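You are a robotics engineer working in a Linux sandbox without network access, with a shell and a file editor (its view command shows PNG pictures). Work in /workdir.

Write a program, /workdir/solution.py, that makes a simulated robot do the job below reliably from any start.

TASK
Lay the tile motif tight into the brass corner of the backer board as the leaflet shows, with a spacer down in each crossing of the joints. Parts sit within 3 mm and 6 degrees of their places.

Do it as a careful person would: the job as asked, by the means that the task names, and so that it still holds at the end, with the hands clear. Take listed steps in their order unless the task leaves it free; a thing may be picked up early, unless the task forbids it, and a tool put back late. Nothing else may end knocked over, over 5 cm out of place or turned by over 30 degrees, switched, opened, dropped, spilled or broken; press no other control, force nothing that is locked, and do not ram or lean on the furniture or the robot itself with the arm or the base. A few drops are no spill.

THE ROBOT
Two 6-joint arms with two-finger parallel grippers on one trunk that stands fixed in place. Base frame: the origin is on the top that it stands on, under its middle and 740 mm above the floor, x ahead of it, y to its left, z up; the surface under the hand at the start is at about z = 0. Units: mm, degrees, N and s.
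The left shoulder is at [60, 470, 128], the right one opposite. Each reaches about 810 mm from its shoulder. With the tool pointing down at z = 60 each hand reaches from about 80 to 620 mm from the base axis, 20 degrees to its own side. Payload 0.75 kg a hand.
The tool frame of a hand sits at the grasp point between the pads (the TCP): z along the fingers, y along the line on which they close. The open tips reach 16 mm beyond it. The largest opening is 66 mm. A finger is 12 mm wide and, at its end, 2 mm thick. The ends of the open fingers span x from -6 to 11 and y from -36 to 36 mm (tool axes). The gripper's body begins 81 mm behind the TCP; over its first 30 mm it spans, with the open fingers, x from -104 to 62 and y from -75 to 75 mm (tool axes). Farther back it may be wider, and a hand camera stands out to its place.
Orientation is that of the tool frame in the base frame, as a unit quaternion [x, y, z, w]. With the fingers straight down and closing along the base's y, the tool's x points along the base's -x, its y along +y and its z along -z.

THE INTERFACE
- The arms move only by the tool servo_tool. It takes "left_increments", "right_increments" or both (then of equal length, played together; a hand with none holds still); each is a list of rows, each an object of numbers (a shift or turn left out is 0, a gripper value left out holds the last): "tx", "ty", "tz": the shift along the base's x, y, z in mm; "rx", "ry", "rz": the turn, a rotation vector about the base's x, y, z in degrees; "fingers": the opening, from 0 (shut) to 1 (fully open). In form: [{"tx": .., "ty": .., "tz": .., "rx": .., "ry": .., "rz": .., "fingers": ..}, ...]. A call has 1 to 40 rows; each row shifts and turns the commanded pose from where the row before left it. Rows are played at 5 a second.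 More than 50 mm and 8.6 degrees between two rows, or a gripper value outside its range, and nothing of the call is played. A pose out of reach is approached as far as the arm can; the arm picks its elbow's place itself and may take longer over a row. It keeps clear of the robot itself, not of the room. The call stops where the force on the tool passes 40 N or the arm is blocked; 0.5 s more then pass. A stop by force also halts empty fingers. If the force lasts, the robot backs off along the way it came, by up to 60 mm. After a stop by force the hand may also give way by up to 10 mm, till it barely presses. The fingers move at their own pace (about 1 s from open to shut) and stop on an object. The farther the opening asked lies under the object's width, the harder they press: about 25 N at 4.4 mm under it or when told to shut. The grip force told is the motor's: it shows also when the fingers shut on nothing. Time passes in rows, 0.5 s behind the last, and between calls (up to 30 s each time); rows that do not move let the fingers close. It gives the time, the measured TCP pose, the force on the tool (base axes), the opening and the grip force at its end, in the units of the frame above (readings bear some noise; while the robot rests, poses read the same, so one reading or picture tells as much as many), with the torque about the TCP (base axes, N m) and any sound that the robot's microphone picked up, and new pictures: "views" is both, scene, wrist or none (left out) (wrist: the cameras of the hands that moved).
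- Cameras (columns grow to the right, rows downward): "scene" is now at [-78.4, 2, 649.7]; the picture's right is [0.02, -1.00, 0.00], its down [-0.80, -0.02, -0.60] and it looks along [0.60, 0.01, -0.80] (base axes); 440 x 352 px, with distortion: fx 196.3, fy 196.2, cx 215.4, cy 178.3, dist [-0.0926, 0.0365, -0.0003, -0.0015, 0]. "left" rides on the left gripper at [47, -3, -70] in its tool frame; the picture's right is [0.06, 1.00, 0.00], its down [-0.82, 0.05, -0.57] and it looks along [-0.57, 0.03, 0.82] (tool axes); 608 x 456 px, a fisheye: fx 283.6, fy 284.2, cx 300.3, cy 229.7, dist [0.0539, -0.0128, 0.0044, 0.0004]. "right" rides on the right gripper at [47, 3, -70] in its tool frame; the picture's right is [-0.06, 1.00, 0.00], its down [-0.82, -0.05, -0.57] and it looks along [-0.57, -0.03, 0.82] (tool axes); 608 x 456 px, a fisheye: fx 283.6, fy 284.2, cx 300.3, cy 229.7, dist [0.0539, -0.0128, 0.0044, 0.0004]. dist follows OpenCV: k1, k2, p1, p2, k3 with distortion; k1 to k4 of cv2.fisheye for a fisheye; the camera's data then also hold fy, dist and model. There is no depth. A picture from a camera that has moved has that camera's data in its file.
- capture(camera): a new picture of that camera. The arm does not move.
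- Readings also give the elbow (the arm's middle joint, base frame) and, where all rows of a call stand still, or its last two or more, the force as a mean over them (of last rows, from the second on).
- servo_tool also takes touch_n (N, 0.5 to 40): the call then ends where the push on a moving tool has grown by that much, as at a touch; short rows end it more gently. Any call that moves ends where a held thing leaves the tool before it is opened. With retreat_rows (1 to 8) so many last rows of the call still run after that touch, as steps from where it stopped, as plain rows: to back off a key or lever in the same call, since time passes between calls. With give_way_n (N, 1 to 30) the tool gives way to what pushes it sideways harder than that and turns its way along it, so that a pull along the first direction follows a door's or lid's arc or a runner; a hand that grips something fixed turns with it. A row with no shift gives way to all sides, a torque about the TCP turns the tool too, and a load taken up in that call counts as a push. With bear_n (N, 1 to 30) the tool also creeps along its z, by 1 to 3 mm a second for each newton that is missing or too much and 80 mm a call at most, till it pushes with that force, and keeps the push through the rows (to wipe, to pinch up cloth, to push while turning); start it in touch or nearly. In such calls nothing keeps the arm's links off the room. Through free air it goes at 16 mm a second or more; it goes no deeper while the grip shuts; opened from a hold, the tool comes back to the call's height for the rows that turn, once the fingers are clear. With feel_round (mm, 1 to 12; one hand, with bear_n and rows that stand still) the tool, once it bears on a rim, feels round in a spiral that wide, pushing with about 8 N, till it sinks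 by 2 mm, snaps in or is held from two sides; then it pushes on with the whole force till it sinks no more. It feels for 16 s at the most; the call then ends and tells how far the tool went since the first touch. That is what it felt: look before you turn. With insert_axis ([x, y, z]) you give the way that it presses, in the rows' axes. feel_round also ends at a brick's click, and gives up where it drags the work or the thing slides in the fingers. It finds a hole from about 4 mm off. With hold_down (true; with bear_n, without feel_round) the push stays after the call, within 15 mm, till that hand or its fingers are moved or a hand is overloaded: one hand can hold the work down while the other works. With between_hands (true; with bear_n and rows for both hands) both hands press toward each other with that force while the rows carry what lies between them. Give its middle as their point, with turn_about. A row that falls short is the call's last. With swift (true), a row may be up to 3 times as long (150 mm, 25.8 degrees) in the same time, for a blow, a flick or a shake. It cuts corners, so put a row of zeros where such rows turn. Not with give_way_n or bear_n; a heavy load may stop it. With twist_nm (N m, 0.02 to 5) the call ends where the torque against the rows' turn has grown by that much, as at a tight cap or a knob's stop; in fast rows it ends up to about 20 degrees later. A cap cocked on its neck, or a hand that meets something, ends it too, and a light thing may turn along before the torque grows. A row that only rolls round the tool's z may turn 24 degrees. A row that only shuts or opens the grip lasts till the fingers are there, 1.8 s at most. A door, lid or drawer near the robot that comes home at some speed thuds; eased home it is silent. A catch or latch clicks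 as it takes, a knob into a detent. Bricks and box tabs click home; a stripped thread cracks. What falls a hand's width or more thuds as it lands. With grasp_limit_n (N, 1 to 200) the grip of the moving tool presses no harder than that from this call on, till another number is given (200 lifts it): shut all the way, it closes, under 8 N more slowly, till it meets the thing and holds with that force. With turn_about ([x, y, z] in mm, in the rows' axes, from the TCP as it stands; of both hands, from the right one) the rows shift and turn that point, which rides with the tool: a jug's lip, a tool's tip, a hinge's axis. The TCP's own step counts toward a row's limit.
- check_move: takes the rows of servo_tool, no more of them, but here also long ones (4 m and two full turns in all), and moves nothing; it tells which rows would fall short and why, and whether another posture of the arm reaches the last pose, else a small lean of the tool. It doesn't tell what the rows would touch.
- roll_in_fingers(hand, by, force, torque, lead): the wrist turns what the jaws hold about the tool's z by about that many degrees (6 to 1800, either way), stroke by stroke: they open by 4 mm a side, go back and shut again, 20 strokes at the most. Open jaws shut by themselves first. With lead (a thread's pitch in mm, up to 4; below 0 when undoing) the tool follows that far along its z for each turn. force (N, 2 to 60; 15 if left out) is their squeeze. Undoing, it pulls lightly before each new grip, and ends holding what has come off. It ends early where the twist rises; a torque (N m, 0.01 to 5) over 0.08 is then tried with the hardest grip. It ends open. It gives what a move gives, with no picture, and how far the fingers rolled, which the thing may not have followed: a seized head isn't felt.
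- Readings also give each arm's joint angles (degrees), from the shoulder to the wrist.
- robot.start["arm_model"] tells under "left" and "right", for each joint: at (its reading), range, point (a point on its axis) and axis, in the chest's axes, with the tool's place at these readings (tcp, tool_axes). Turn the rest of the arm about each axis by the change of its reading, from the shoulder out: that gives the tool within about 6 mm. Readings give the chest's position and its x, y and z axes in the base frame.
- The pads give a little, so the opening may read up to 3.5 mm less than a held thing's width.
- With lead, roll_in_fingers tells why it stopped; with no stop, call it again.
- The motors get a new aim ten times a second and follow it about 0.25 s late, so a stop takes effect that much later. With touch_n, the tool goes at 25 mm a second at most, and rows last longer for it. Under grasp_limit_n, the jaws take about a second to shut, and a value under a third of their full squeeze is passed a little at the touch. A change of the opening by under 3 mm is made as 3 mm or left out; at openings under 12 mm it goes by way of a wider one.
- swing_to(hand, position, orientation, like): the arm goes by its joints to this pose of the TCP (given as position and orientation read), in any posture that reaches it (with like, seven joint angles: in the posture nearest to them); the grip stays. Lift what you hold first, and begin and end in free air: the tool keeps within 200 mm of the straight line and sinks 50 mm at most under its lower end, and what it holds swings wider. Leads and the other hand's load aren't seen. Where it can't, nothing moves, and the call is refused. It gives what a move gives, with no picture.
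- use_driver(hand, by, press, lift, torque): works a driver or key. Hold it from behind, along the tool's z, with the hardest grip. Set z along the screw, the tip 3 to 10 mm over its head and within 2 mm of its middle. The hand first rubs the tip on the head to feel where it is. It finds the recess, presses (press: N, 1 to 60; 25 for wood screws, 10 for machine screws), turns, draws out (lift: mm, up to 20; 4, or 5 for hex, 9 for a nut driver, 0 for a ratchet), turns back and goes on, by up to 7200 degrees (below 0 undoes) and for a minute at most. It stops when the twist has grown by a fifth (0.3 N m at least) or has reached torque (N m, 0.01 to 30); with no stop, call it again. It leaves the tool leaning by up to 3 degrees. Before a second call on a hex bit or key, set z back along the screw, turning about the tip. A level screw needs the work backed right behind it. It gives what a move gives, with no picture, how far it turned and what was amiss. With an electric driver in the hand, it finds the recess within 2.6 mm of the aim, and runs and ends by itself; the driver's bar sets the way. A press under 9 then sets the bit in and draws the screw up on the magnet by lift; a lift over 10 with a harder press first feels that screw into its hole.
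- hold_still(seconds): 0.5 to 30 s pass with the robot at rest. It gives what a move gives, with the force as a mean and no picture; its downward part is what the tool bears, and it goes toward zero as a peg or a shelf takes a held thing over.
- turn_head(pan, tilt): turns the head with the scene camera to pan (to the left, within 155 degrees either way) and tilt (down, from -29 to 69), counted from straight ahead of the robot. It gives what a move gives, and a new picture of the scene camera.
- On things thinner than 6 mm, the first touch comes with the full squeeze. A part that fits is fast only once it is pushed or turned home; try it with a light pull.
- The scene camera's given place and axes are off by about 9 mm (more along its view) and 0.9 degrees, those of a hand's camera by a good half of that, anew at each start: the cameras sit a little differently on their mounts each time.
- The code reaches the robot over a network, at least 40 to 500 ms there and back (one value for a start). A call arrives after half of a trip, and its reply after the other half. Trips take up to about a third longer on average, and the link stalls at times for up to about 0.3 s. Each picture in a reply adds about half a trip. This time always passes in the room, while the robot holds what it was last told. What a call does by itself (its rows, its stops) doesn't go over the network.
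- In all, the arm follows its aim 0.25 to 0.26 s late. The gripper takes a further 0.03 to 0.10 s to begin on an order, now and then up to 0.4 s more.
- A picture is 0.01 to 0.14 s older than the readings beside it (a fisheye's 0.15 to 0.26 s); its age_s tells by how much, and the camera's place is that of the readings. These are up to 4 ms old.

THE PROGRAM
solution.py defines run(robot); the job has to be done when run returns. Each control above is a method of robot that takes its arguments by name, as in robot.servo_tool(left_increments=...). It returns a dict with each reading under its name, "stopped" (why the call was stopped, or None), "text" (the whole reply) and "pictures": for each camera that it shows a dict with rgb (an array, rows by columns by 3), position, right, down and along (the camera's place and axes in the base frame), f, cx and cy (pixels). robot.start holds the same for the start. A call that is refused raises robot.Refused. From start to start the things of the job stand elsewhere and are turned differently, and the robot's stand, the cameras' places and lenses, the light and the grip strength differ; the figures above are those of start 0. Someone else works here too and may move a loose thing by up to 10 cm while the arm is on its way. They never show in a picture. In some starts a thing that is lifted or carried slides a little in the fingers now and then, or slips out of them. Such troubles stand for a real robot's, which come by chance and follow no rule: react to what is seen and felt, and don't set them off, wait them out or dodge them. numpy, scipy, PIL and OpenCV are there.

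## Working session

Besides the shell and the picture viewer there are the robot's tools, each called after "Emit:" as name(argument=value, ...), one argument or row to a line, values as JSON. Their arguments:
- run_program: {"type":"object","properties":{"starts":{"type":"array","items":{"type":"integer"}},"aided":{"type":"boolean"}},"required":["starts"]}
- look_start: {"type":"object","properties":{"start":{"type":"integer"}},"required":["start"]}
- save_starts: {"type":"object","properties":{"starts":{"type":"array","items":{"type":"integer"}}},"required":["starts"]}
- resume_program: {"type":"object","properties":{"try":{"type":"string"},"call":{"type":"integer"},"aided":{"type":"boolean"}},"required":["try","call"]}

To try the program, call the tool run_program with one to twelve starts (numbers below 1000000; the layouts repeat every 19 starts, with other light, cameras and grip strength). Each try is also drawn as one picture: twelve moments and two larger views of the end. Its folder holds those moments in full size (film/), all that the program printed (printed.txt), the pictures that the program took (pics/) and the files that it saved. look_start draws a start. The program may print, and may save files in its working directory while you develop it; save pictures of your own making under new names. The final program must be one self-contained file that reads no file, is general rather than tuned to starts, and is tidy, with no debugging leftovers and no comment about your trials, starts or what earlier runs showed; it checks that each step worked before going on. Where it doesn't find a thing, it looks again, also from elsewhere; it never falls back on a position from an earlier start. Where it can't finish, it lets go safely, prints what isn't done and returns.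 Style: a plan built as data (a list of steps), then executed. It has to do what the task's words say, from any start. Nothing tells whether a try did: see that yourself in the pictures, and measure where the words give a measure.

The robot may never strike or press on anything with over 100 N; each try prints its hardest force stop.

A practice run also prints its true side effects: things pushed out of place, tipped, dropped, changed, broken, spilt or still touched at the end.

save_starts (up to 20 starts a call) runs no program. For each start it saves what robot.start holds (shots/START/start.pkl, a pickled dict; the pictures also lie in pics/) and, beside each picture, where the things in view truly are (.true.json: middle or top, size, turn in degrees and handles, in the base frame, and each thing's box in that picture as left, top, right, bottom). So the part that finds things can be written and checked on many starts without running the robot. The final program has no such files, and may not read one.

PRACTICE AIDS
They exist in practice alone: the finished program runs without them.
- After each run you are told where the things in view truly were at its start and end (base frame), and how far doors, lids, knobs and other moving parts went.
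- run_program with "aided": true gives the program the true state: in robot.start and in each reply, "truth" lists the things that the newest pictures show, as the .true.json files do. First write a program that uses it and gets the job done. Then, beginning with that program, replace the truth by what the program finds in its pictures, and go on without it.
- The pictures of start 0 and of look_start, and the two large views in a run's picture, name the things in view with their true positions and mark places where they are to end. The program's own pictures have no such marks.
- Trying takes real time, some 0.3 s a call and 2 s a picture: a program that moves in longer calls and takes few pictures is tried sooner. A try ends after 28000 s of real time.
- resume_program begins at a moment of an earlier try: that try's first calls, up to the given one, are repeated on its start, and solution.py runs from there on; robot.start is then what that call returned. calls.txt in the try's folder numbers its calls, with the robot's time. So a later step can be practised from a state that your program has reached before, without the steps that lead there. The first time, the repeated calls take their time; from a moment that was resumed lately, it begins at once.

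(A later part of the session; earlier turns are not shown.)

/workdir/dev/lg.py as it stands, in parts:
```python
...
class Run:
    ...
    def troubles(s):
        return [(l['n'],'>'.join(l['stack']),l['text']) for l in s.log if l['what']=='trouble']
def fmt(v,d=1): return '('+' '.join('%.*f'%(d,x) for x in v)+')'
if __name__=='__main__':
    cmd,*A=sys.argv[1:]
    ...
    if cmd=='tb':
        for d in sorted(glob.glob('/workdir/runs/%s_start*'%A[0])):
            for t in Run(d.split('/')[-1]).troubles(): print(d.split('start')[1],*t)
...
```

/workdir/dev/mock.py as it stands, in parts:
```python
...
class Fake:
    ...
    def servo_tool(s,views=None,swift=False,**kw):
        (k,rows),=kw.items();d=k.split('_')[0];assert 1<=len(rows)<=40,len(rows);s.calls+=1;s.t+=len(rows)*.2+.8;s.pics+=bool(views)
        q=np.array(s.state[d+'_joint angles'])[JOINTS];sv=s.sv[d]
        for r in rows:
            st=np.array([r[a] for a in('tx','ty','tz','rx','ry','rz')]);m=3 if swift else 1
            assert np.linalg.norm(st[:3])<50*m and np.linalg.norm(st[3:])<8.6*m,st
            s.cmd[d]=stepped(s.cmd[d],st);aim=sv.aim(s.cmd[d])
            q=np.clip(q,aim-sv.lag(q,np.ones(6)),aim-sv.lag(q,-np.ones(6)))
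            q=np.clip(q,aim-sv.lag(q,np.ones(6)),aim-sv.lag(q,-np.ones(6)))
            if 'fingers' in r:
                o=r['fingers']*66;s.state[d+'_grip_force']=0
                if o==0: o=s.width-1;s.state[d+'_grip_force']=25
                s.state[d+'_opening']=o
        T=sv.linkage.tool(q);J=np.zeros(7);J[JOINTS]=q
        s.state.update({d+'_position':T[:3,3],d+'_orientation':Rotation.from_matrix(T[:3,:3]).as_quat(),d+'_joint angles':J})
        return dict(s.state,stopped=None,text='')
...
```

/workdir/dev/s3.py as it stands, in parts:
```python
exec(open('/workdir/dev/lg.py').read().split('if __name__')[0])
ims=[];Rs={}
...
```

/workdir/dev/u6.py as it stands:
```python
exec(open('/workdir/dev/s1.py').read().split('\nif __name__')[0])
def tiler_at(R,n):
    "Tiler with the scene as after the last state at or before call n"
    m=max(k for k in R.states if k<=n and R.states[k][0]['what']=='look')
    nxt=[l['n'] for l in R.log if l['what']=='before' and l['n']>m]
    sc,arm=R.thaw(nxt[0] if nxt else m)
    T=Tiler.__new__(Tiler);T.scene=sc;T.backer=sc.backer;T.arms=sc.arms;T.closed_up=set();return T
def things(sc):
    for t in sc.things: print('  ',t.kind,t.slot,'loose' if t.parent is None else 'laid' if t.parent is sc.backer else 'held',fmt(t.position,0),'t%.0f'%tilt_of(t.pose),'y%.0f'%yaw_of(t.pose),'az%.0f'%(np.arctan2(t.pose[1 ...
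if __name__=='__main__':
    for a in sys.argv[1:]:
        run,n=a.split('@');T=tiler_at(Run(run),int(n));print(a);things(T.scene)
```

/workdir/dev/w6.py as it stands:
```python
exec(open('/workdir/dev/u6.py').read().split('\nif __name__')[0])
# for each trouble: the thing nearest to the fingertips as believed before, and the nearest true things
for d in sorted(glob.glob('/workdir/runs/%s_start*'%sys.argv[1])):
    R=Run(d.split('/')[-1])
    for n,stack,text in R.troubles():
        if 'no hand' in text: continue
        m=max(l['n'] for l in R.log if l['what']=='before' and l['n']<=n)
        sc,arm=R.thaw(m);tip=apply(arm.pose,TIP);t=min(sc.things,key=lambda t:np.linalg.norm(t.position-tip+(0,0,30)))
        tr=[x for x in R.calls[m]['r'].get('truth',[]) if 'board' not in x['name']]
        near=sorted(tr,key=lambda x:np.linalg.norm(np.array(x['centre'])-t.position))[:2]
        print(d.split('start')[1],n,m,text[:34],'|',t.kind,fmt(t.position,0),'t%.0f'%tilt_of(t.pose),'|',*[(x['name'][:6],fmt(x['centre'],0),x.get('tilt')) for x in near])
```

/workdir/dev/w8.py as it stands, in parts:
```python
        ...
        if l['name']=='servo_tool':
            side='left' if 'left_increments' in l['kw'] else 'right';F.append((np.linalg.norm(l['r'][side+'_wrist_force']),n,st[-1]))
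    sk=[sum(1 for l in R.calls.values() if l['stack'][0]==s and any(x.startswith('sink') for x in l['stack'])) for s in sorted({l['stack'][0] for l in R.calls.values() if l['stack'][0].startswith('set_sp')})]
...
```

Emit:
run_program(
  starts=[40,41,42,47,49,50,51,52,53,54,55,56],
  aided=true,
)

```text
start 40: the program ran to its end; ended at 729 s after 336 calls; force stops 0; side effects: none; picture: runs/014_start40/film.png
truly, at the start (base frame, mm): backer board middle [340.0, -15.0, 18.0], turned -90.0 degrees; corner tile middle [440.0, 200.0, 17.0], turned -90.0 degrees; plain tile middle [457.0, 275.0, 17.0], turned 123.0 degrees; corner tile middle [262.0, 371.0, 14.0], turned -43.0 degrees; plain tile middle [319.0, 168.0, 17.0], turned -132.0 degrees; plain tile middle [248.0, 268.0, 17.0], turned 150.0 degrees; plain tile middle [218.0, -266.0, 29.0], turned -72.0 degrees; corner tile middle [220.0, 143.0, 17.0], turned -51.0 degrees; plain tile middle [266.0, -418.0, 29.0], turned -72.0 degrees; corner tile middle [242.0, -342.0, 29.0], turned 18.0 degrees; tile spacer middle [324.0, -263.0, 29.0], turned -72.0 degrees; tile spacer middle [355.0, -359.0, 29.0], turned -72.0 degrees; tile spacer middle [401.0, -239.0, 29.0], turned -72.0 degrees; tile spacer middle [472.0, -424.0, 13.0], turned -50.0 degrees; spacer parts board middle [309.0, -321.0, 12.0], turned -72.0 degrees; tile parts board middle [350.0, 245.0, 6.0], turned -90.0 degrees
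truly, at the end (base frame, mm): backer board middle [340.0, -15.0, 18.0], turned -90.0 degrees; corner tile middle [393.0, 38.0, 31.0], turned -90.0 degrees; plain tile middle [393.0, -15.0, 31.0], turned 0.0 degrees; corner tile middle [287.0, 38.0, 31.0], turned 0.0 degrees; plain tile middle [340.0, 38.0, 31.0], turned -90.0 degrees; plain tile middle [340.0, -15.0, 31.0], turned -90.0 degrees; plain tile middle [340.0, -68.0, 31.0], turned 90.0 degrees; corner tile middle [287.0, -68.0, 31.0], turned 90.0 degrees; plain tile middle [287.0, -15.0, 31.0], turned 0.0 degrees; corner tile middle [393.0, -68.0, 31.0], turned -180.0 degrees; tile spacer middle [314.0, 12.0, 41.0], turned 91.0 degrees; tile spacer middle [367.0, -42.0, 41.0], turned 1.0 degrees; tile spacer middle [313.0, -42.0, 41.0], turned 180.0 degrees; tile spacer middle [366.0, 11.0, 41.0], turned 90.0 degrees; spacer parts board middle [309.0, -321.0, 12.0], turned -72.0 degrees; tile parts board middle [351.0, 244.0, 6.0], turned -90.0 degrees
truly, parts that move: cabinet jack lifting plate slides from 0 (shut) to 200 (open) mm: -0 at the start, -0 to -0 on the way, -0 at the end; cabinet jack release button slides from 0 (shut) to 3 (open) mm: -0 at the start, -0 to -0 on the way, -0 at the end
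The motif is laid and its spacers are set.

start 41: the program ran to its end; ended at 866 s after 363 calls; force stops 0; side effects: none; picture: runs/014_start41/film.png
truly, at the start (base frame, mm): backer board middle [306.0, 43.0, 18.0], turned -95.0 degrees; corner tile middle [384.0, 272.0, 17.0], turned 21.0 degrees; plain tile middle [389.0, 420.0, 14.0], turned 177.0 degrees; corner tile middle [295.0, 385.0, 17.0], turned 101.0 degrees; plain tile middle [228.0, 233.0, 17.0], turned -102.0 degrees; plain tile middle [153.0, 268.0, 15.0], turned -170.0 degrees; plain tile middle [217.0, -146.0, 29.0], turned -88.0 degrees; corner tile middle [375.0, 347.0, 17.0], turned 2.0 degrees; plain tile middle [222.0, -305.0, 29.0], turned -88.0 degrees; corner tile middle [219.0, -226.0, 29.0], turned 2.0 degrees; tile spacer middle [320.0, -172.0, 29.0], turned -88.0 degrees; tile spacer middle [323.0, -272.0, 29.0], turned -88.0 degrees; tile spacer middle [400.0, -170.0, 29.0], turned -88.0 degrees; tile spacer middle [403.0, -270.0, 29.0], turned -88.0 degrees; spacer parts board middle [289.0, -223.0, 12.0], turned -88.0 degrees; tile parts board middle [300.0, 295.0, 6.0], turned -90.0 degrees
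truly, at the end (base frame, mm): backer board middle [306.0, 43.0, 18.0], turned -95.0 degrees; corner tile middle [257.0, 100.0, 31.0], turned -5.0 degrees; plain tile middle [359.0, 39.0, 31.0], turned -95.0 degrees; corner tile middle [363.0, 92.0, 31.0], turned -95.0 degrees; plain tile middle [309.0, 96.0, 31.0], turned -95.0 degrees; plain tile middle [305.0, 43.0, 31.0], turned 85.0 degrees; plain tile middle [301.0, -10.0, 31.0], turned -5.0 degrees; corner tile middle [248.0, -6.0, 31.0], turned 85.0 degrees; plain tile middle [252.0, 47.0, 31.0], turned 85.0 degrees; corner tile middle [354.0, -14.0, 31.0], turned 175.0 degrees; tile spacer middle [334.0, 67.0, 41.0], turned -2.0 degrees; tile spacer middle [330.0, 14.0, 41.0], turned -4.0 degrees; tile spacer middle [281.0, 71.0, 41.0], turned -5.0 degrees; tile spacer middle [277.0, 18.0, 41.0], turned -5.0 degrees; tile parts board middle [300.0, 295.0, 6.0], turned -90.0 degrees; spacer parts board middle [289.0, -224.0, 12.0], turned -88.0 degrees
lay the blue tile in row 2, column 1: the left arm stopped short: stopped in row 6 (left hand): the held thing left the tool; the commanded pose is now the measured one
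The motif is laid and its spacers are set.

start 42: the program ran to its end; ended at 942 s after 383 calls; force stops 0; side effects: none; picture: runs/014_start42/film.png
truly, at the start (base frame, mm): backer board middle [318.0, -81.0, 18.0], turned -89.0 degrees; corner tile middle [434.0, 197.0, 17.0], turned -17.0 degrees; plain tile middle [470.0, 315.0, 15.0], turned 84.0 degrees; corner tile middle [359.0, 275.0, 17.0], turned -81.0 degrees; plain tile middle [313.0, 181.0, 17.0], turned 75.0 degrees; plain tile middle [270.0, 319.0, 17.0], turned 136.0 degrees; plain tile middle [280.0, -245.0, 29.0], turned -90.0 degrees; corner tile middle [205.0, 142.0, 17.0], turned -42.0 degrees; plain tile middle [280.0, -405.0, 29.0], turned -90.0 degrees; corner tile middle [280.0, -325.0, 29.0], turned 0.0 degrees; tile spacer middle [382.0, -275.0, 29.0], turned -90.0 degrees; tile spacer middle [381.0, -453.0, 12.0], turned 56.0 degrees; tile spacer middle [571.0, -422.0, 10.0], turned 91.0 degrees; tile spacer middle [503.0, -332.0, 13.0], turned 125.0 degrees; spacer parts board middle [350.0, -325.0, 12.0], turned -90.0 degrees; cabinet jack pump lever middle [298.0, 700.0, 110.0], turned to -0.0 degrees (shut 0.0, open 10.0)
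truly, at the end (base frame, mm): backer board middle [318.0, -81.0, 18.0], turned -89.0 degrees; corner tile middle [370.0, -27.0, 31.0], turned -89.0 degrees; plain tile middle [265.0, -83.0, 31.0], turned 1.0 degrees; corner tile middle [264.0, -30.0, 31.0], turned 1.0 degrees; plain tile middle [317.0, -28.0, 31.0], turned -178.0 degrees; plain tile middle [318.0, -82.0, 31.0], turned -89.0 degrees; plain tile middle [319.0, -134.0, 31.0], turned -179.0 degrees; corner tile middle [372.0, -133.0, 31.0], turned -178.0 degrees; plain tile middle [371.0, -80.0, 31.0], turned 2.0 degrees; corner tile middle [266.0, -136.0, 31.0], turned 91.0 degrees; tile spacer middle [345.0, -107.0, 41.0], turned 92.0 degrees; tile spacer middle [292.0, -56.0, 41.0], turned -89.0 degrees; tile spacer middle [292.0, -108.0, 41.0], turned -89.0 degrees; tile spacer middle [344.0, -54.0, 41.0], turned 92.0 degrees; spacer parts board middle [349.0, -325.0, 12.0], turned -90.0 degrees; cabinet jack release button middle [200.0, 664.0, 85.0], slid to -0.0 (shut 0.0, open 3.0)
truly, parts that move: cabinet jack pump lever turns from 0 (shut) to 10 (open) degrees: -0 at the start, -0 to -0 on the way, -0 at the end; cabinet jack release button slides from 0 (shut) to 3 (open) mm: -0 at the start, -0 to -0 on the way, -0 at the end; cabinet jack lifting plate slides from 0 (shut) to 200 (open) mm: -0 at the start, -0 to -0 on the way, -0 at the end
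The motif is laid and its spacers are set.

start 47: the program ran to its end; ended at 879 s after 364 calls; force stops 0; side effects: none; picture: runs/014_start47/film.png
truly, at the start (base frame, mm): backer board middle [286.0, 28.0, 18.0], turned -94.0 degrees; corner tile middle [387.0, 232.0, 17.0], turned 82.0 degrees; plain tile middle [314.0, 418.0, 15.0], turned -36.0 degrees; corner tile middle [286.0, 327.0, 17.0], turned -178.0 degrees; plain tile middle [301.0, 224.0, 17.0], turned 91.0 degrees; plain tile middle [168.0, 317.0, 17.0], turned -101.0 degrees; plain tile middle [230.0, -145.0, 29.0], turned -90.0 degrees; corner tile middle [203.0, 197.0, 17.0], turned -35.0 degrees; plain tile middle [230.0, -305.0, 29.0], turned -90.0 degrees; corner tile middle [230.0, -225.0, 29.0], turned 0.0 degrees; tile spacer middle [164.0, -353.0, 13.0], turned 105.0 degrees; tile spacer middle [467.0, -212.0, 10.0], turned 89.0 degrees; tile spacer middle [307.0, -356.0, 13.0], turned 38.0 degrees; tile spacer middle [453.0, -336.0, 12.0], turned -75.0 degrees; spacer parts board middle [300.0, -225.0, 12.0], turned -90.0 degrees; orange t-shirt middle [574.0, 9.0, 50.0], its own corners (two of the hem, then the upper outer ends) [[673.0, -34.0, 6.0], [640.0, -16.0, 5.0], [670.0, 49.0, 35.0], [670.0, 34.0, 8.0]], the middle of its top edge [515.0, 30.0, 82.0], 13% lying open
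truly, at the end (base frame, mm): backer board middle [286.0, 28.0, 18.0], turned -94.0 degrees; corner tile middle [229.0, -22.0, 31.0], turned 87.0 degrees; plain tile middle [339.0, 24.0, 31.0], turned 86.0 degrees; corner tile middle [237.0, 84.0, 31.0], turned -4.0 degrees; plain tile middle [289.0, 81.0, 31.0], turned -4.0 degrees; plain tile middle [285.0, 28.0, 31.0], turned 85.0 degrees; plain tile middle [281.0, -25.0, 31.0], turned -5.0 degrees; corner tile middle [343.0, 77.0, 31.0], turned -94.0 degrees; plain tile middle [232.0, 32.0, 31.0], turned -5.0 degrees; corner tile middle [334.0, -29.0, 31.0], turned 176.0 degrees; tile spacer middle [309.0, -1.0, 41.0], turned -3.0 degrees; tile spacer middle [257.0, 3.0, 41.0], turned 87.0 degrees; tile spacer middle [315.0, 53.0, 41.0], turned 176.0 degrees; tile spacer middle [261.0, 56.0, 41.0], turned 176.0 degrees; tile parts board middle [300.0, 297.0, 6.0], turned -90.0 degrees; spacer parts board middle [300.0, -225.0, 12.0], turned -90.0 degrees
The motif is laid and its spacers are set.

start 49: the program ran to its end; ended at 1047 s after 398 calls; force stops 0; side effects: none; picture: runs/014_start49/film.png
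truly, at the start (base frame, mm): backer board middle [314.0, 18.0, 18.0], turned -89.0 degrees; corner tile middle [221.0, 352.0, 17.0], turned 83.0 degrees; plain tile middle [386.0, 209.0, 17.0], turned -55.0 degrees; corner tile middle [342.0, 415.0, 16.0], turned 53.0 degrees; plain tile middle [305.0, 250.0, 17.0], turned -90.0 degrees; plain tile middle [150.0, 332.0, 14.0], turned -96.0 degrees; plain tile middle [230.0, -145.0, 29.0], turned -90.0 degrees; corner tile middle [234.0, 203.0, 17.0], turned -115.0 degrees; plain tile middle [230.0, -305.0, 29.0], turned -90.0 degrees; corner tile middle [230.0, -225.0, 29.0], turned 0.0 degrees; tile spacer middle [332.0, -175.0, 29.0], turned -90.0 degrees; tile spacer middle [332.0, -275.0, 29.0], turned -90.0 degrees; tile spacer middle [412.0, -175.0, 29.0], turned -90.0 degrees; tile spacer middle [358.0, -392.0, 10.0], turned -176.0 degrees; spacer parts board middle [300.0, -225.0, 12.0], turned -90.0 degrees; orange t-shirt middle [574.0, 9.0, 50.0], its own corners (two of the hem, then the upper outer ends) [[673.0, -34.0, 6.0], [640.0, -16.0, 5.0], [670.0, 49.0, 35.0], [670.0, 34.0, 8.0]], the middle of its top edge [515.0, 30.0, 82.0], 13% lying open
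truly, at the end (base frame, mm): backer board middle [314.0, 18.0, 18.0], turned -89.0 degrees; corner tile middle [259.0, 71.0, 31.0], turned 1.0 degrees; plain tile middle [367.0, 19.0, 31.0], turned -179.0 degrees; corner tile middle [366.0, 72.0, 31.0], turned -89.0 degrees; plain tile middle [312.0, 71.0, 31.0], turned 91.0 degrees; plain tile middle [313.0, 18.0, 31.0], turned 1.0 degrees; plain tile middle [315.0, -37.0, 31.0], turned 91.0 degrees; corner tile middle [261.0, -37.0, 31.0], turned 90.0 degrees; plain tile middle [260.0, 17.0, 31.0], turned 92.0 degrees; corner tile middle [368.0, -36.0, 31.0], turned -179.0 degrees; tile spacer middle [339.0, 45.0, 41.0], turned 1.0 degrees; tile spacer middle [341.0, -8.0, 41.0], turned 0.0 degrees; tile spacer middle [286.0, 44.0, 41.0], turned 0.0 degrees; tile spacer middle [358.0, -392.0, 10.0], turned -176.0 degrees; tile parts board middle [300.0, 295.0, 6.0], turned -90.0 degrees; spacer parts board middle [300.0, -225.0, 12.0], turned -90.0 degrees
lay the yellow tile in row 2, column 2: no yellow part is to be seen
lay the yellow tile in row 2, column 2: the left arm stopped short: out of reach
lay the yellow tile in row 2, column 2: the left arm stopped short: out of reach
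set spacer 4: no hand can look at a spacer part
set spacer 4: no hand can look at a spacer part
set spacer 4: no hand can look at a spacer part
set spacer 4: no hand can look at a spacer part
set spacer 4: no hand can look at a spacer part
set spacer 4: no hand can look at a spacer part
set spacer 4: no hand can look at a spacer part
Not done: set spacer 4; close up the joints; check the motif

start 50: the program ran to its end; ended at 783 s after 355 calls; force stops 0; side effects: none; picture: runs/014_start50/film.png
truly, at the start (base frame, mm): backer board middle [298.0, 19.0, 18.0], turned -89.0 degrees; corner tile middle [349.0, 339.0, 17.0], turned -4.0 degrees; plain tile middle [431.0, 358.0, 17.0], turned 152.0 degrees; corner tile middle [242.0, 195.0, 17.0], turned 73.0 degrees; plain tile middle [322.0, 258.0, 17.0], turned -87.0 degrees; plain tile middle [234.0, 295.0, 17.0], turned 154.0 degrees; plain tile middle [280.0, -145.0, 29.0], turned -90.0 degrees; corner tile middle [280.0, 422.0, 15.0], turned -167.0 degrees; plain tile middle [280.0, -305.0, 29.0], turned -90.0 degrees; corner tile middle [280.0, -225.0, 29.0], turned 0.0 degrees; tile spacer middle [382.0, -175.0, 29.0], turned -90.0 degrees; tile spacer middle [169.0, -158.0, 10.0], turned -42.0 degrees; tile spacer middle [531.0, -245.0, 13.0], turned -140.0 degrees; tile spacer middle [462.0, -275.0, 29.0], turned -90.0 degrees; spacer parts board middle [350.0, -225.0, 12.0], turned -90.0 degrees; orange t-shirt middle [624.0, 9.0, 50.0], its own corners (two of the hem, then the upper outer ends) [[723.0, -34.0, 6.0], [690.0, -16.0, 5.0], [720.0, 49.0, 35.0], [720.0, 34.0, 8.0]], the middle of its top edge [565.0, 30.0, 82.0], 13% lying open
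truly, at the end (base frame, mm): backer board middle [298.0, 20.0, 18.0], turned -89.0 degrees; corner tile middle [244.0, 72.0, 31.0], turned 1.0 degrees; plain tile middle [351.0, 21.0, 31.0], turned 1.0 degrees; corner tile middle [350.0, 74.0, 31.0], turned -89.0 degrees; plain tile middle [297.0, 73.0, 31.0], turned 1.0 degrees; plain tile middle [297.0, 20.0, 31.0], turned -179.0 degrees; plain tile middle [298.0, -34.0, 31.0], turned 1.0 degrees; corner tile middle [246.0, -34.0, 31.0], turned 91.0 degrees; plain tile middle [245.0, 18.0, 31.0], turned -89.0 degrees; corner tile middle [352.0, -33.0, 31.0], turned -179.0 degrees; tile spacer middle [324.0, -6.0, 41.0], turned 90.0 degrees; tile spacer middle [271.0, -8.0, 41.0], turned -179.0 degrees; tile spacer middle [324.0, 47.0, 41.0], turned -89.0 degrees; tile spacer middle [271.0, 46.0, 41.0], turned -179.0 degrees; tile parts board middle [314.0, 302.0, 6.0], turned -87.0 degrees; spacer parts board middle [350.0, -225.0, 12.0], turned -90.0 degrees
truly, parts that move: cabinet jack release button slides from 0 (shut) to 3 (open) mm: -0 at the start, -0 to -0 on the way, -0 at the end
The motif is laid and its spacers are set.

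start 51: the program ran to its end; ended at 910 s after 357 calls; force stops 0; side effects: none; picture: runs/014_start51/film.png
truly, at the start (base frame, mm): backer board middle [340.0, 85.0, 18.0], turned -90.0 degrees; corner tile middle [452.0, 270.0, 17.0], turned 43.0 degrees; plain tile middle [467.0, 389.0, 17.0], turned -159.0 degrees; corner tile middle [356.0, 334.0, 17.0], turned -154.0 degrees; plain tile middle [348.0, 250.0, 17.0], turned -113.0 degrees; plain tile middle [295.0, 440.0, 17.0], turned 77.0 degrees; plain tile middle [214.0, -131.0, 29.0], turned -86.0 degrees; corner tile middle [227.0, 307.0, 17.0], turned 72.0 degrees; plain tile middle [225.0, -290.0, 29.0], turned -86.0 degrees; corner tile middle [219.0, -210.0, 29.0], turned 4.0 degrees; tile spacer middle [317.0, -153.0, 29.0], turned -86.0 degrees; tile spacer middle [324.0, -253.0, 29.0], turned -86.0 degrees; tile spacer middle [445.0, -156.0, 13.0], turned -51.0 degrees; tile spacer middle [404.0, -248.0, 29.0], turned -86.0 degrees; spacer parts board middle [289.0, -205.0, 12.0], turned -86.0 degrees; tile parts board middle [354.0, 353.0, 6.0], turned -92.0 degrees
truly, at the end (base frame, mm): backer board middle [340.0, 85.0, 18.0], turned -90.0 degrees; corner tile middle [393.0, 138.0, 31.0], turned -90.0 degrees; plain tile middle [393.0, 85.0, 31.0], turned 90.0 degrees; corner tile middle [393.0, 33.0, 31.0], turned -179.0 degrees; plain tile middle [340.0, 138.0, 31.0], turned -180.0 degrees; plain tile middle [340.0, 85.0, 31.0], turned -1.0 degrees; plain tile middle [339.0, 31.0, 31.0], turned 179.0 degrees; corner tile middle [287.0, 138.0, 31.0], turned 0.0 degrees; plain tile middle [287.0, 86.0, 31.0], turned 179.0 degrees; corner tile middle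 [287.0, 32.0, 31.0], turned 90.0 degrees; tile spacer middle [313.0, 59.0, 41.0], turned 180.0 degrees; tile spacer middle [314.0, 112.0, 41.0], turned 180.0 degrees; tile spacer middle [367.0, 112.0, 41.0], turned 0.0 degrees; tile spacer middle [366.0, 59.0, 41.0], turned -179.0 degrees; tile parts board middle [354.0, 353.0, 6.0], turned -92.0 degrees; spacer parts board middle [289.0, -206.0, 12.0], turned -86.0 degrees
The motif is laid and its spacers are set.

start 52: the program ran to its end; ended at 841 s after 334 calls; force stops 0; side effects: none; picture: runs/014_start52/film.png
truly, at the start (base frame, mm): backer board middle [340.0, -15.0, 18.0], turned -90.0 degrees; corner tile middle [422.0, 142.0, 17.0], turned -37.0 degrees; plain tile middle [421.0, 273.0, 17.0], turned 8.0 degrees; corner tile middle [286.0, 370.0, 14.0], turned -88.0 degrees; plain tile middle [377.0, 365.0, 16.0], turned -58.0 degrees; plain tile middle [199.0, 338.0, 13.0], turned 91.0 degrees; plain tile middle [280.0, -195.0, 29.0], turned -90.0 degrees; corner tile middle [277.0, 263.0, 17.0], turned 66.0 degrees; plain tile middle [280.0, -355.0, 29.0], turned -90.0 degrees; corner tile middle [280.0, -275.0, 29.0], turned 0.0 degrees; tile spacer middle [382.0, -225.0, 29.0], turned -90.0 degrees; tile spacer middle [382.0, -325.0, 29.0], turned -90.0 degrees; tile spacer middle [462.0, -225.0, 29.0], turned -90.0 degrees; tile spacer middle [470.0, -405.0, 12.0], turned -39.0 degrees; tile parts board middle [350.0, 245.0, 6.0], turned -90.0 degrees; spacer parts board middle [350.0, -275.0, 12.0], turned -90.0 degrees
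truly, at the end (base frame, mm): backer board middle [340.0, -15.0, 18.0], turned -90.0 degrees; corner tile middle [287.0, 38.0, 31.0], turned 0.0 degrees; plain tile middle [287.0, -16.0, 31.0], turned 90.0 degrees; corner tile middle [287.0, -68.0, 31.0], turned 90.0 degrees; plain tile middle [340.0, 38.0, 31.0], turned 90.0 degrees; plain tile middle [340.0, -14.0, 31.0], turned -180.0 degrees; plain tile middle [340.0, -68.0, 31.0], turned -90.0 degrees; corner tile middle [393.0, 38.0, 31.0], turned -90.0 degrees; plain tile middle [393.0, -14.0, 31.0], turned 0.0 degrees; corner tile middle [393.0, -68.0, 31.0], turned 180.0 degrees; tile spacer middle [367.0, -41.0, 41.0], turned 0.0 degrees; tile spacer middle [367.0, 12.0, 41.0], turned 90.0 degrees; tile spacer middle [314.0, -42.0, 41.0], turned -90.0 degrees; tile spacer middle [313.0, 12.0, 41.0], turned -180.0 degrees; spacer parts board middle [350.0, -275.0, 12.0], turned -90.0 degrees; tile parts board middle [350.0, 245.0, 6.0], turned -90.0 degrees
truly, parts that move: cabinet jack release button slides from 0 (shut) to 3 (open) mm: -0 at the start, -0 to -0 on the way, -0 at the end
The motif is laid and its spacers are set.

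start 53: the program ran to its end; ended at 916 s after 303 calls; force stops 0; side effects: none; picture: runs/014_start53/film.png
truly, at the start (base frame, mm): backer board middle [240.0, -23.0, 18.0], turned -91.0 degrees; corner tile middle [412.0, 171.0, 17.0], turned -46.0 degrees; plain tile middle [404.0, 366.0, 17.0], turned 43.0 degrees; corner tile middle [309.0, 340.0, 17.0], turned 83.0 degrees; plain tile middle [313.0, 229.0, 17.0], turned -52.0 degrees; plain tile middle [228.0, 335.0, 17.0], turned -179.0 degrees; plain tile middle [280.0, -195.0, 29.0], turned -90.0 degrees; corner tile middle [210.0, 156.0, 17.0], turned -117.0 degrees; plain tile middle [280.0, -355.0, 29.0], turned -90.0 degrees; corner tile middle [280.0, -275.0, 29.0], turned 0.0 degrees; tile spacer middle [382.0, -225.0, 29.0], turned -90.0 degrees; tile spacer middle [386.0, -438.0, 10.0], turned 168.0 degrees; tile spacer middle [462.0, -225.0, 29.0], turned -90.0 degrees; tile spacer middle [462.0, -325.0, 29.0], turned -90.0 degrees; spacer parts board middle [350.0, -275.0, 12.0], turned -90.0 degrees; tile parts board middle [307.0, 254.0, 6.0], turned -89.0 degrees
truly, at the end (base frame, mm): backer board middle [240.0, -23.0, 18.0], turned -91.0 degrees; corner tile middle [295.0, 29.0, 31.0], turned -91.0 degrees; plain tile middle [294.0, -25.0, 31.0], turned -91.0 degrees; corner tile middle [309.0, 340.0, 17.0], turned 83.0 degrees; plain tile middle [241.0, 30.0, 31.0], turned -91.0 degrees; plain tile middle [240.0, -24.0, 31.0], turned 89.0 degrees; plain tile middle [280.0, -195.0, 29.0], turned -90.0 degrees; corner tile middle [210.0, 156.0, 17.0], turned -117.0 degrees; plain tile middle [286.0, -205.0, 39.0], turned -106.0 degrees; corner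 tile middle [293.0, -79.0, 31.0], turned 179.0 degrees; tile spacer middle [382.0, -225.0, 29.0], turned -90.0 degrees; tile spacer middle [386.0, -438.0, 10.0], turned 168.0 degrees; tile spacer middle [462.0, -225.0, 29.0], turned -90.0 degrees; tile spacer middle [462.0, -325.0, 29.0], turned -90.0 degrees; spacer parts board middle [350.0, -275.0, 12.0], turned -90.0 degrees; tile parts board middle [307.0, 254.0, 6.0], turned -89.0 degrees
lay the teal tile in row 1, column 2: the right arm stopped short: stopped in row 7 (right hand): the held thing left the tool; the commanded pose is now the measured one
lay the blue tile in row 2, column 3: a blue part is not where it was
lay the blue tile in row 2, column 3: no blue part is to be seen
lay the blue tile in row 2, column 3: no blue part is to be seen
lay the blue tile in row 2, column 3: no blue part is to be seen
lay the blue tile in row 2, column 3: no blue part is to be seen
lay the blue tile in row 2, column 3: no blue part is to be seen
lay the blue tile in row 2, column 3: no blue part is to be seen
Not done: lay the blue tile in row 2, column 3; lay the corner tile in row 3, column 1; lay the teal tile in row 3, column 2; lay the corner tile in row 3, column 3; set spacer 1; set spacer 2; set spacer 3; set spacer 4; close up the joints; check the motif

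start 54: the program ran to its end; ended at 902 s after 344 calls; force stops 0; side effects: none; picture: runs/014_start54/film.png
truly, at the start (base frame, mm): backer board middle [348.0, -20.0, 18.0], turned -93.0 degrees; corner tile middle [409.0, 157.0, 17.0], turned 67.0 degrees; plain tile middle [375.0, 363.0, 17.0], turned 81.0 degrees; corner tile middle [447.0, 321.0, 17.0], turned -134.0 degrees; plain tile middle [336.0, 207.0, 17.0], turned -94.0 degrees; plain tile middle [249.0, 347.0, 17.0], turned 8.0 degrees; plain tile middle [260.0, -210.0, 29.0], turned -95.0 degrees; corner tile middle [240.0, 191.0, 17.0], turned -138.0 degrees; plain tile middle [246.0, -370.0, 29.0], turned -95.0 degrees; corner tile middle [253.0, -290.0, 29.0], turned -5.0 degrees; tile spacer middle [359.0, -249.0, 29.0], turned -95.0 degrees; tile spacer middle [350.0, -349.0, 29.0], turned -95.0 degrees; tile spacer middle [439.0, -257.0, 29.0], turned -95.0 degrees; tile spacer middle [430.0, -356.0, 29.0], turned -95.0 degrees; spacer parts board middle [323.0, -296.0, 12.0], turned -95.0 degrees; tile parts board middle [334.0, 252.0, 6.0], turned -94.0 degrees
truly, at the end (base frame, mm): backer board middle [348.0, -20.0, 18.0], turned -93.0 degrees; corner tile middle [404.0, 30.0, 31.0], turned -93.0 degrees; plain tile middle [295.0, -18.0, 31.0], turned 178.0 degrees; corner tile middle [292.0, -71.0, 31.0], turned 87.0 degrees; plain tile middle [351.0, 33.0, 31.0], turned 87.0 degrees; plain tile middle [348.0, -20.0, 31.0], turned 87.0 degrees; plain tile middle [345.0, -73.0, 31.0], turned 177.0 degrees; corner tile middle [297.0, 35.0, 31.0], turned -3.0 degrees; plain tile middle [401.0, -23.0, 31.0], turned 87.0 degrees; corner tile middle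 [398.0, -76.0, 31.0], turned 177.0 degrees; tile spacer middle [376.0, 5.0, 41.0], turned -4.0 degrees; tile spacer middle [323.0, 8.0, 41.0], turned -2.0 degrees; tile spacer middle [320.0, -45.0, 41.0], turned 88.0 degrees; tile spacer middle [373.0, -48.0, 41.0], turned 87.0 degrees; spacer parts board middle [321.0, -296.0, 12.0], turned -95.0 degrees; tile parts board middle [336.0, 252.0, 6.0], turned -94.0 degrees
truly, parts that move: cabinet jack release button slides from 0 (shut) to 3 (open) mm: -0 at the start, -0 to -0 on the way, -0 at the end
The motif is laid and its spacers are set.

start 55: the program ran to its end; ended at 1006 s after 302 calls; force stops 0; side effects: none; picture: runs/014_start55/film.png
truly, at the start (base frame, mm): backer board middle [372.0, -21.0, 18.0], turned -93.0 degrees; corner tile middle [238.0, 207.0, 17.0], turned 79.0 degrees; plain tile middle [369.0, 355.0, 15.0], turned -73.0 degrees; corner tile middle [389.0, 261.0, 17.0], turned 2.0 degrees; plain tile middle [310.0, 201.0, 17.0], turned 153.0 degrees; plain tile middle [412.0, 167.0, 17.0], turned 83.0 degrees; plain tile middle [265.0, -186.0, 29.0], turned -90.0 degrees; corner tile middle [244.0, 365.0, 15.0], turned -136.0 degrees; plain tile middle [265.0, -346.0, 29.0], turned -90.0 degrees; corner tile middle [265.0, -266.0, 29.0], turned 0.0 degrees; tile spacer middle [499.0, -369.0, 10.0], turned -109.0 degrees; tile spacer middle [367.0, -316.0, 29.0], turned -90.0 degrees; tile spacer middle [447.0, -216.0, 29.0], turned -90.0 degrees; tile spacer middle [442.0, -396.0, 13.0], turned -157.0 degrees; tile parts board middle [322.0, 235.0, 6.0], turned -94.0 degrees; spacer parts board middle [335.0, -266.0, 12.0], turned -90.0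 degrees
truly, at the end (base frame, mm): backer board middle [373.0, -21.0, 18.0], turned -93.0 degrees; corner tile middle [242.0, 203.0, 17.0], turned 80.0 degrees; plain tile middle [370.0, 355.0, 14.0], turned -71.0 degrees; corner tile middle [428.0, 30.0, 31.0], turned -93.0 degrees; plain tile middle [374.0, 32.0, 31.0], turned -3.0 degrees; plain tile middle [373.0, -21.0, 31.0], turned -93.0 degrees; plain tile middle [321.0, -145.0, 25.0], turned 88.0 degrees; corner tile middle [246.0, 365.0, 14.0], turned -134.0 degrees; plain tile middle [426.0, -24.0, 31.0], turned 177.0 degrees; corner tile middle [423.0, -78.0, 31.0], turned 177.0 degrees; tile spacer middle [499.0, -369.0, 10.0], turned -109.0 degrees; tile spacer middle [367.0, -316.0, 29.0], turned -90.0 degrees; tile spacer middle [448.0, -217.0, 29.0], turned -90.0 degrees; tile spacer middle [442.0, -396.0, 13.0], turned -157.0 degrees; spacer parts board middle [336.0, -266.0, 12.0], turned -90.0 degrees; tile parts board middle [325.0, 233.0, 6.0], turned -94.0 degrees
lay the yellow tile in row 2, column 2: the left arm stopped short: stopped in row 5 (left hand): the held thing left the tool; the commanded pose is now the measured one
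lay the blue tile in row 2, column 3: the right arm stopped short: stopped in row 7 (right hand): the held thing left the tool; the commanded pose is now the measured one
lay the blue tile in row 2, column 3: no blue part is to be seen
lay the blue tile in row 2, column 3: no blue part is to be seen
lay the blue tile in row 2, column 3: no blue part is to be seen
lay the blue tile in row 2, column 3: no blue part is to be seen
lay the blue tile in row 2, column 3: no blue part is to be seen
lay the blue tile in row 2, column 3: no blue part is to be seen
Not done: lay the blue tile in row 2, column 3; lay the corner tile in row 3, column 1; lay the teal tile in row 3, column 2; lay the corner tile in row 3, column 3; set spacer 1; set spacer 2; set spacer 3; set spacer 4; close up the joints; check the motif

start 56: the program ran to its end; ended at 788 s after 349 calls; force stops 0; side effects: none; picture: runs/014_start56/film.png
truly, at the start (base frame, mm): backer board middle [303.0, 76.0, 18.0], turned -176.0 degrees; corner tile middle [383.0, 248.0, 17.0], turned -172.0 degrees; plain tile middle [370.0, 443.0, 17.0], turned 170.0 degrees; corner tile middle [262.0, 458.0, 17.0], turned -57.0 degrees; plain tile middle [238.0, 369.0, 17.0], turned 7.0 degrees; plain tile middle [455.0, 471.0, 14.0], turned -65.0 degrees; plain tile middle [192.0, -138.0, 29.0], turned -82.0 degrees; corner tile middle [239.0, 294.0, 17.0], turned 64.0 degrees; plain tile middle [215.0, -296.0, 29.0], turned -82.0 degrees; corner tile middle [204.0, -217.0, 29.0], turned 8.0 degrees; tile spacer middle [297.0, -153.0, 29.0], turned -82.0 degrees; tile spacer middle [312.0, -252.0, 29.0], turned -82.0 degrees; tile spacer middle [377.0, -141.0, 29.0], turned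 -82.0 degrees; tile spacer middle [504.0, -254.0, 10.0], turned -80.0 degrees; spacer parts board middle [273.0, -207.0, 12.0], turned -82.0 degrees; tile parts board middle [350.0, 345.0, 6.0], turned -90.0 degrees
truly, at the end (base frame, mm): backer board middle [303.0, 76.0, 18.0], turned -176.0 degrees; corner tile middle [360.0, 27.0, 31.0], turned -176.0 degrees; plain tile middle [300.0, 129.0, 31.0], turned 5.0 degrees; corner tile middle [353.0, 132.0, 31.0], turned -86.0 degrees; plain tile middle [356.0, 80.0, 31.0], turned -175.0 degrees; plain tile middle [304.0, 76.0, 31.0], turned -86.0 degrees; plain tile middle [250.0, 72.0, 31.0], turned -86.0 degrees; corner tile middle [247.0, 125.0, 31.0], turned 4.0 degrees; plain tile middle [308.0, 23.0, 31.0], turned -176.0 degrees; corner tile middle [255.0, 19.0, 31.0], turned 94.0 degrees; tile spacer middle [328.0, 104.0, 41.0], turned -176.0 degrees; tile spacer middle [279.0, 48.0, 41.0], turned -176.0 degrees; tile spacer middle [332.0, 51.0, 41.0], turned -176.0 degrees; tile spacer middle [275.0, 100.0, 41.0], turned 95.0 degrees; tile parts board middle [350.0, 345.0, 6.0], turned -90.0 degrees; spacer parts board middle [273.0, -207.0, 12.0], turned -82.0 degrees
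The motif is laid and its spacers are set.
```

```bash
cd /workdir; python3 dev/lg.py tb 014 | cut -c1-170; python3 dev/w6.py 014 | cut -c1-190 | head -12
```

```text
41 107 lay_tile (1, 0)>place_tile (1, 0)>take_tile>close_on the left arm stopped short: stopped in row 6 (left hand): the held thing left the tool; the commanded pose is 
49 130 lay_tile (1, 1)>place_tile (1, 1)>choose_tile (1, 1)>at_hand no yellow part is to be seen
49 142 lay_tile (1, 1)>place_tile (1, 1)>take_tile>travel>cruise the left arm stopped short: out of reach
49 155 lay_tile (1, 1)>place_tile (1, 1)>take_tile the left arm stopped short: out of reach
49 338 set_spacer (1, 1)>fetch_spacer (1, 1)>study no hand can look at a spacer part
49 347 set_spacer (1, 1)>fetch_spacer (1, 1)>study no hand can look at a spacer part
49 357 set_spacer (1, 1)>fetch_spacer (1, 1)>study no hand can look at a spacer part
49 367 set_spacer (1, 1)>fetch_spacer (1, 1)>study no hand can look at a spacer part
49 377 set_spacer (1, 1)>fetch_spacer (1, 1)>study no hand can look at a spacer part
49 387 set_spacer (1, 1)>fetch_spacer (1, 1)>study no hand can look at a spacer part
49 397 set_spacer (1, 1)>fetch_spacer (1, 1)>study no hand can look at a spacer part
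53 45 lay_tile (0, 1)>place_tile (0, 1)>carry>travel>cruise the right arm stopped short: stopped in row 7 (right hand): the held thing left the tool; the commanded pose i
53 158 lay_tile (1, 2)>place_tile (1, 2)>take_tile>find_again a blue part is not where it was
53 182 lay_tile (1, 2)>place_tile (1, 2)>choose_tile (1, 2)>at_hand no blue part is to be seen
53 206 lay_tile (1, 2)>place_tile (1, 2)>choose_tile (1, 2)>at_hand no blue part is to be seen
53 230 lay_tile (1, 2)>place_tile (1, 2)>choose_tile (1, 2)>at_hand no blue part is to be seen
53 254 lay_tile (1, 2)>place_tile (1, 2)>choose_tile (1, 2)>at_hand no blue part is to be seen
53 278 lay_tile (1, 2)>place_tile (1, 2)>choose_tile (1, 2)>at_hand no blue part is to be seen
53 302 lay_tile (1, 2)>place_tile (1, 2)>choose_tile (1, 2)>at_hand no blue part is to be seen
55 120 lay_tile (1, 1)>place_tile (1, 1)>carry>travel>cruise the left arm stopped short: stopped in row 5 (left hand): the held thing left the tool; the commanded pose is
55 156 lay_tile (1, 2)>place_tile (1, 2)>carry>travel>cruise the right arm stopped short: stopped in row 7 (right hand): the held thing left the tool; the commanded pose 
55 181 lay_tile (1, 2)>place_tile (1, 2)>choose_tile (1, 2)>at_hand no blue part is to be seen
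55 205 lay_tile (1, 2)>place_tile (1, 2)>choose_tile (1, 2)>at_hand no blue part is to be seen
55 229 lay_tile (1, 2)>place_tile (1, 2)>choose_tile (1, 2)>at_hand no blue part is to be seen
55 253 lay_tile (1, 2)>place_tile (1, 2)>choose_tile (1, 2)>at_hand no blue part is to be seen
55 277 lay_tile (1, 2)>place_tile (1, 2)>choose_tile (1, 2)>at_hand no blue part is to be seen
55 301 lay_tile (1, 2)>place_tile (1, 2)>choose_tile (1, 2)>at_hand no blue part is to be seen
41 107 104 the left arm stopped short: stoppe | blue (223 232 21) t0 | ('plain ', '(228 233 17)', 0) ('plain ', '(153 268 15)', 21)
49 130 128 no yellow part is to be seen | blue (313 68 36) t0 | ('plain ', '(313 71 31)', 0) ('corner', '(366 72 31)', 0)
49 142 141 the left arm stopped short: out of | corner (223 350 22) t0 | ('corner', '(221 352 17)', 0) ('plain ', '(150 332 14)', 19)
49 155 154 the left arm stopped short: out of | yellow (151 330 19) t21 | ('plain ', '(150 332 14)', 19) ('corner', '(221 352 17)', 0)
53 45 44 the right arm stopped short: stopp | teal (275 -357 62) t0 | ('plain ', '(279 -355 58)', 0) ('corner', '(280 -275 29)', 0)
53 158 158 a blue part is not where it was | blue (277 -199 34) t0 | ('plain ', '(280 -195 29)', 0) ('plain ', '(286 -205 39)', 0)
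53 182 182 no blue part is to be seen | corner (290 -81 36) t0 | ('corner', '(293 -79 31)', 0) ('plain ', '(294 -25 31)', 0)
53 206 206 no blue part is to be seen | corner (290 -81 36) t0 | ('corner', '(293 -79 31)', 0) ('plain ', '(294 -25 31)', 0)
53 230 230 no blue part is to be seen | corner (290 -81 36) t0 | ('corner', '(293 -79 31)', 0) ('plain ', '(294 -25 31)', 0)
53 254 254 no blue part is to be seen | corner (290 -81 36) t0 | ('corner', '(293 -79 31)', 0) ('plain ', '(294 -25 31)', 0)
53 278 278 no blue part is to be seen | corner (290 -81 36) t0 | ('corner', '(293 -79 31)', 0) ('plain ', '(294 -25 31)', 0)
53 302 302 no blue part is to be seen | corner (290 -81 36) t0 | ('corner', '(293 -79 31)', 0) ('plain ', '(294 -25 31)', 0)
```

View /workdir/runs/014_start55/film.png

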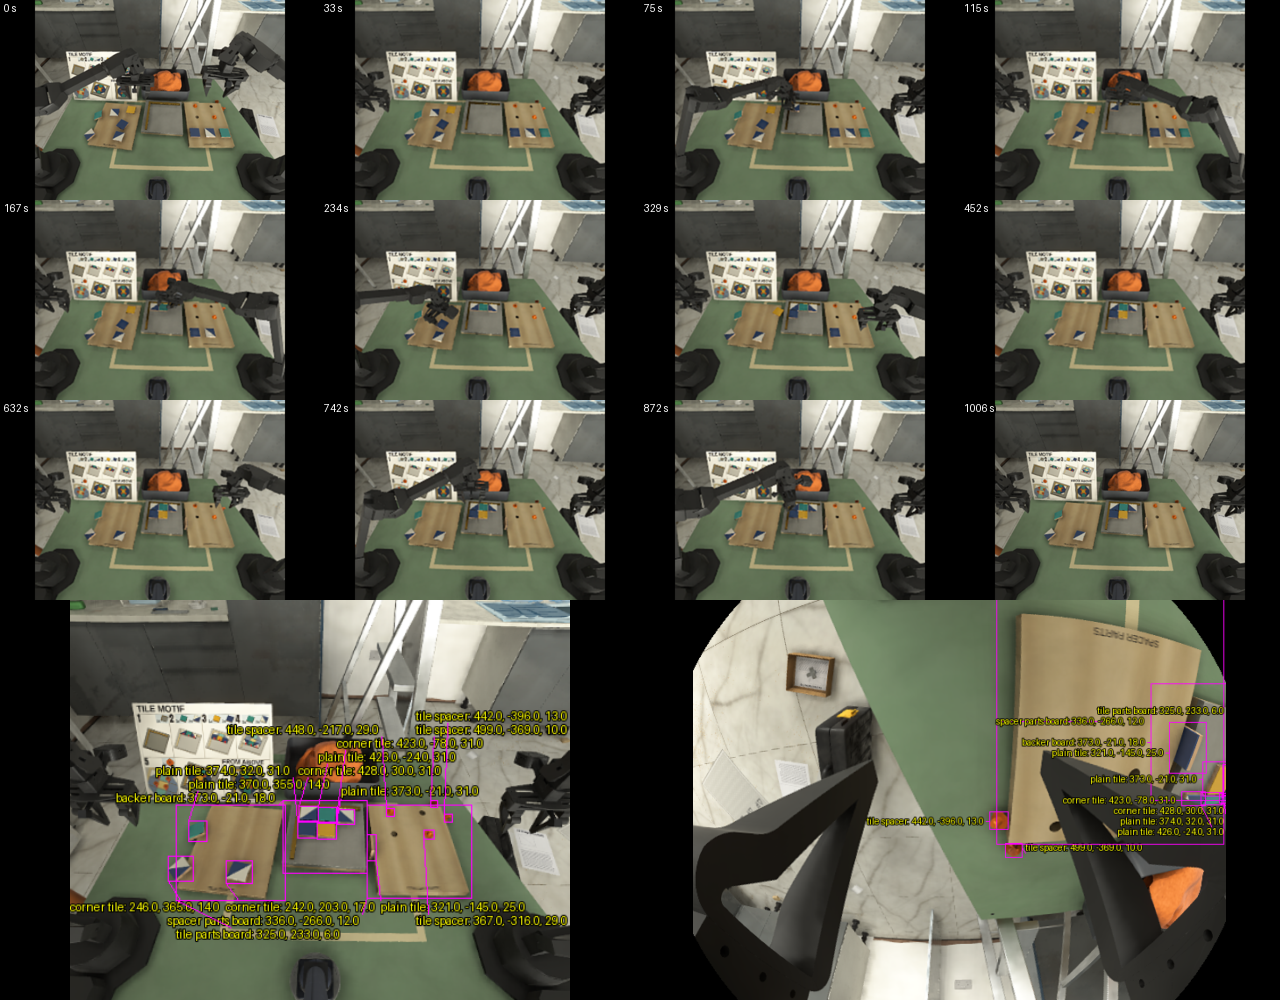

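```bash
cd /workdir && cat > dev/w9.py <<'EOF'
# every slip: where the thing was, and how it came to lie
exec(open('/workdir/dev/lg.py').read().split('if __name__')[0])
for d in sorted(d for r in sys.argv[1:] for d in glob.glob('/workdir/runs/%s_start*'%r)):
    R=Run(d.split('/')[-1])
    for n,stack,text in R.troubles():
        if 'left the tool' not in text and 'slipped' not in text: continue
        c=R.calls[n];side='left' if 'left_increments' in c['kw'] else 'right';p=np.array(c['r'][side+'_position']);p0=np.array(R.calls[n-1]['r'][side+'_position'])
        rot=Rotation.from_quat(c['r'][side+'_orientation']).as_matrix()
        before={tuple(t['centre']) for k in R.calls if k<n for t in R.calls[k]['r'].get('truth') or []}
        new=[t for k in R.calls if n<=k<n+14 for t in R.calls[k]['r'].get('truth') or [] if 'board' not in t['name'] and np.linalg.norm(np.array(t['centre'])[:2]-p[:2])<130]
        new=[t for t in new if min(np.linalg.norm(np.array(b)-t['centre']) for b in before)>2.5] or sorted(new,key=lambda t:np.linalg.norm(np.array(t['centre'])-p))
        print(d.split('/')[-1].replace('_start',':'),n,stack.split('>')[-1][:8],'from',fmt(p0,0),'at',fmt(p,0),'y',fmt(rot[:,1],1),'->',[(t['name'][:6],fmt(t['centre'],0),t['tilt']) for t in new[:1]])
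EOF
python3 dev/w9.py 009 010 013 014 | cut -c1-170; python3 dev/lg.py raw 014:55@159,160,172,178
```

```text
009:12 17 close_on from (246 201 29) at (246 200 61) y (0.3 1.0 0.0) -> [('corner', '(242 195 17)', 0)]
009:12 191 cruise from (351 341 59) at (248 67 74) y (-0.0 1.0 0.0) -> [('corner', '(241 52 31)', 0)]
009:12 220 close_on from (280 -299 42) at (280 -298 69) y (-1.0 0.1 -0.0) -> [('plain ', '(282 -305 29)', 0)]
009:12 237 cruise from (280 -297 70) at (235 17 76) y (-1.0 0.0 -0.0) -> [('plain ', '(247 -52 31)', 0)]
009:3 140 close_on from (210 -140 46) at (208 -140 78) y (-1.0 0.1 0.1) -> [('plain ', '(216 -145 29)', 0)]
009:7 67 cruise from (258 -296 73) at (372 -121 74) y (0.7 0.7 -0.0) -> [('corner', '(346 -143 20)', 138)]
010:0 153 cruise from (464 182 60) at (366 89 78) y (0.6 0.8 -0.0) -> [('plain ', '(424 148 17)', 0)]
010:11 37 close_on from (388 215 29) at (389 214 62) y (-0.5 0.8 0.0) -> [('plain ', '(386 209 17)', 0)]
010:13 120 close_on from (299 441 29) at (299 441 60) y (0.3 1.0 0.0) -> [('plain ', '(297 441 17)', 0)]
010:13 247 close_on from (239 -295 38) at (240 -295 68) y (-0.1 1.0 -0.1) -> [('plain ', '(225 -289 29)', 0)]
013:20 111 close_on from (438 143 29) at (438 143 59) y (0.6 0.8 0.1) -> [('plain ', '(437 148 17)', 0)]
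013:20 128 cruise from (434 142 57) at (420 113 86) y (1.0 0.1 0.2) -> [('plain ', '(433 144 17)', 0)]
013:24 120 cruise from (196 272 57) at (286 54 77) y (0.9 -0.5 0.1) -> [('plain ', '(269 143 17)', 0)]
013:25 156 cruise from (211 -152 71) at (214 -17 74) y (-0.9 0.3 0.1) -> [('plain ', '(213 -84 37)', 14)]
014:41 107 close_on from (226 229 30) at (225 229 62) y (0.1 1.0 -0.1) -> [('plain ', '(227 234 17)', 0)]
014:53 45 cruise from (278 -350 71) at (283 -164 73) y (-0.6 0.8 0.0) -> [('plain ', '(282 -239 39)', 0)]
014:55 120 cruise from (412 169 60) at (384 53 76) y (0.9 0.5 0.0) -> [('plain ', '(399 123 17)', 0)]
014:55 156 cruise from (267 -184 70) at (363 -74 73) y (-1.0 0.0 -0.0) -> [('plain ', '(321 -145 25)', 90)]
```

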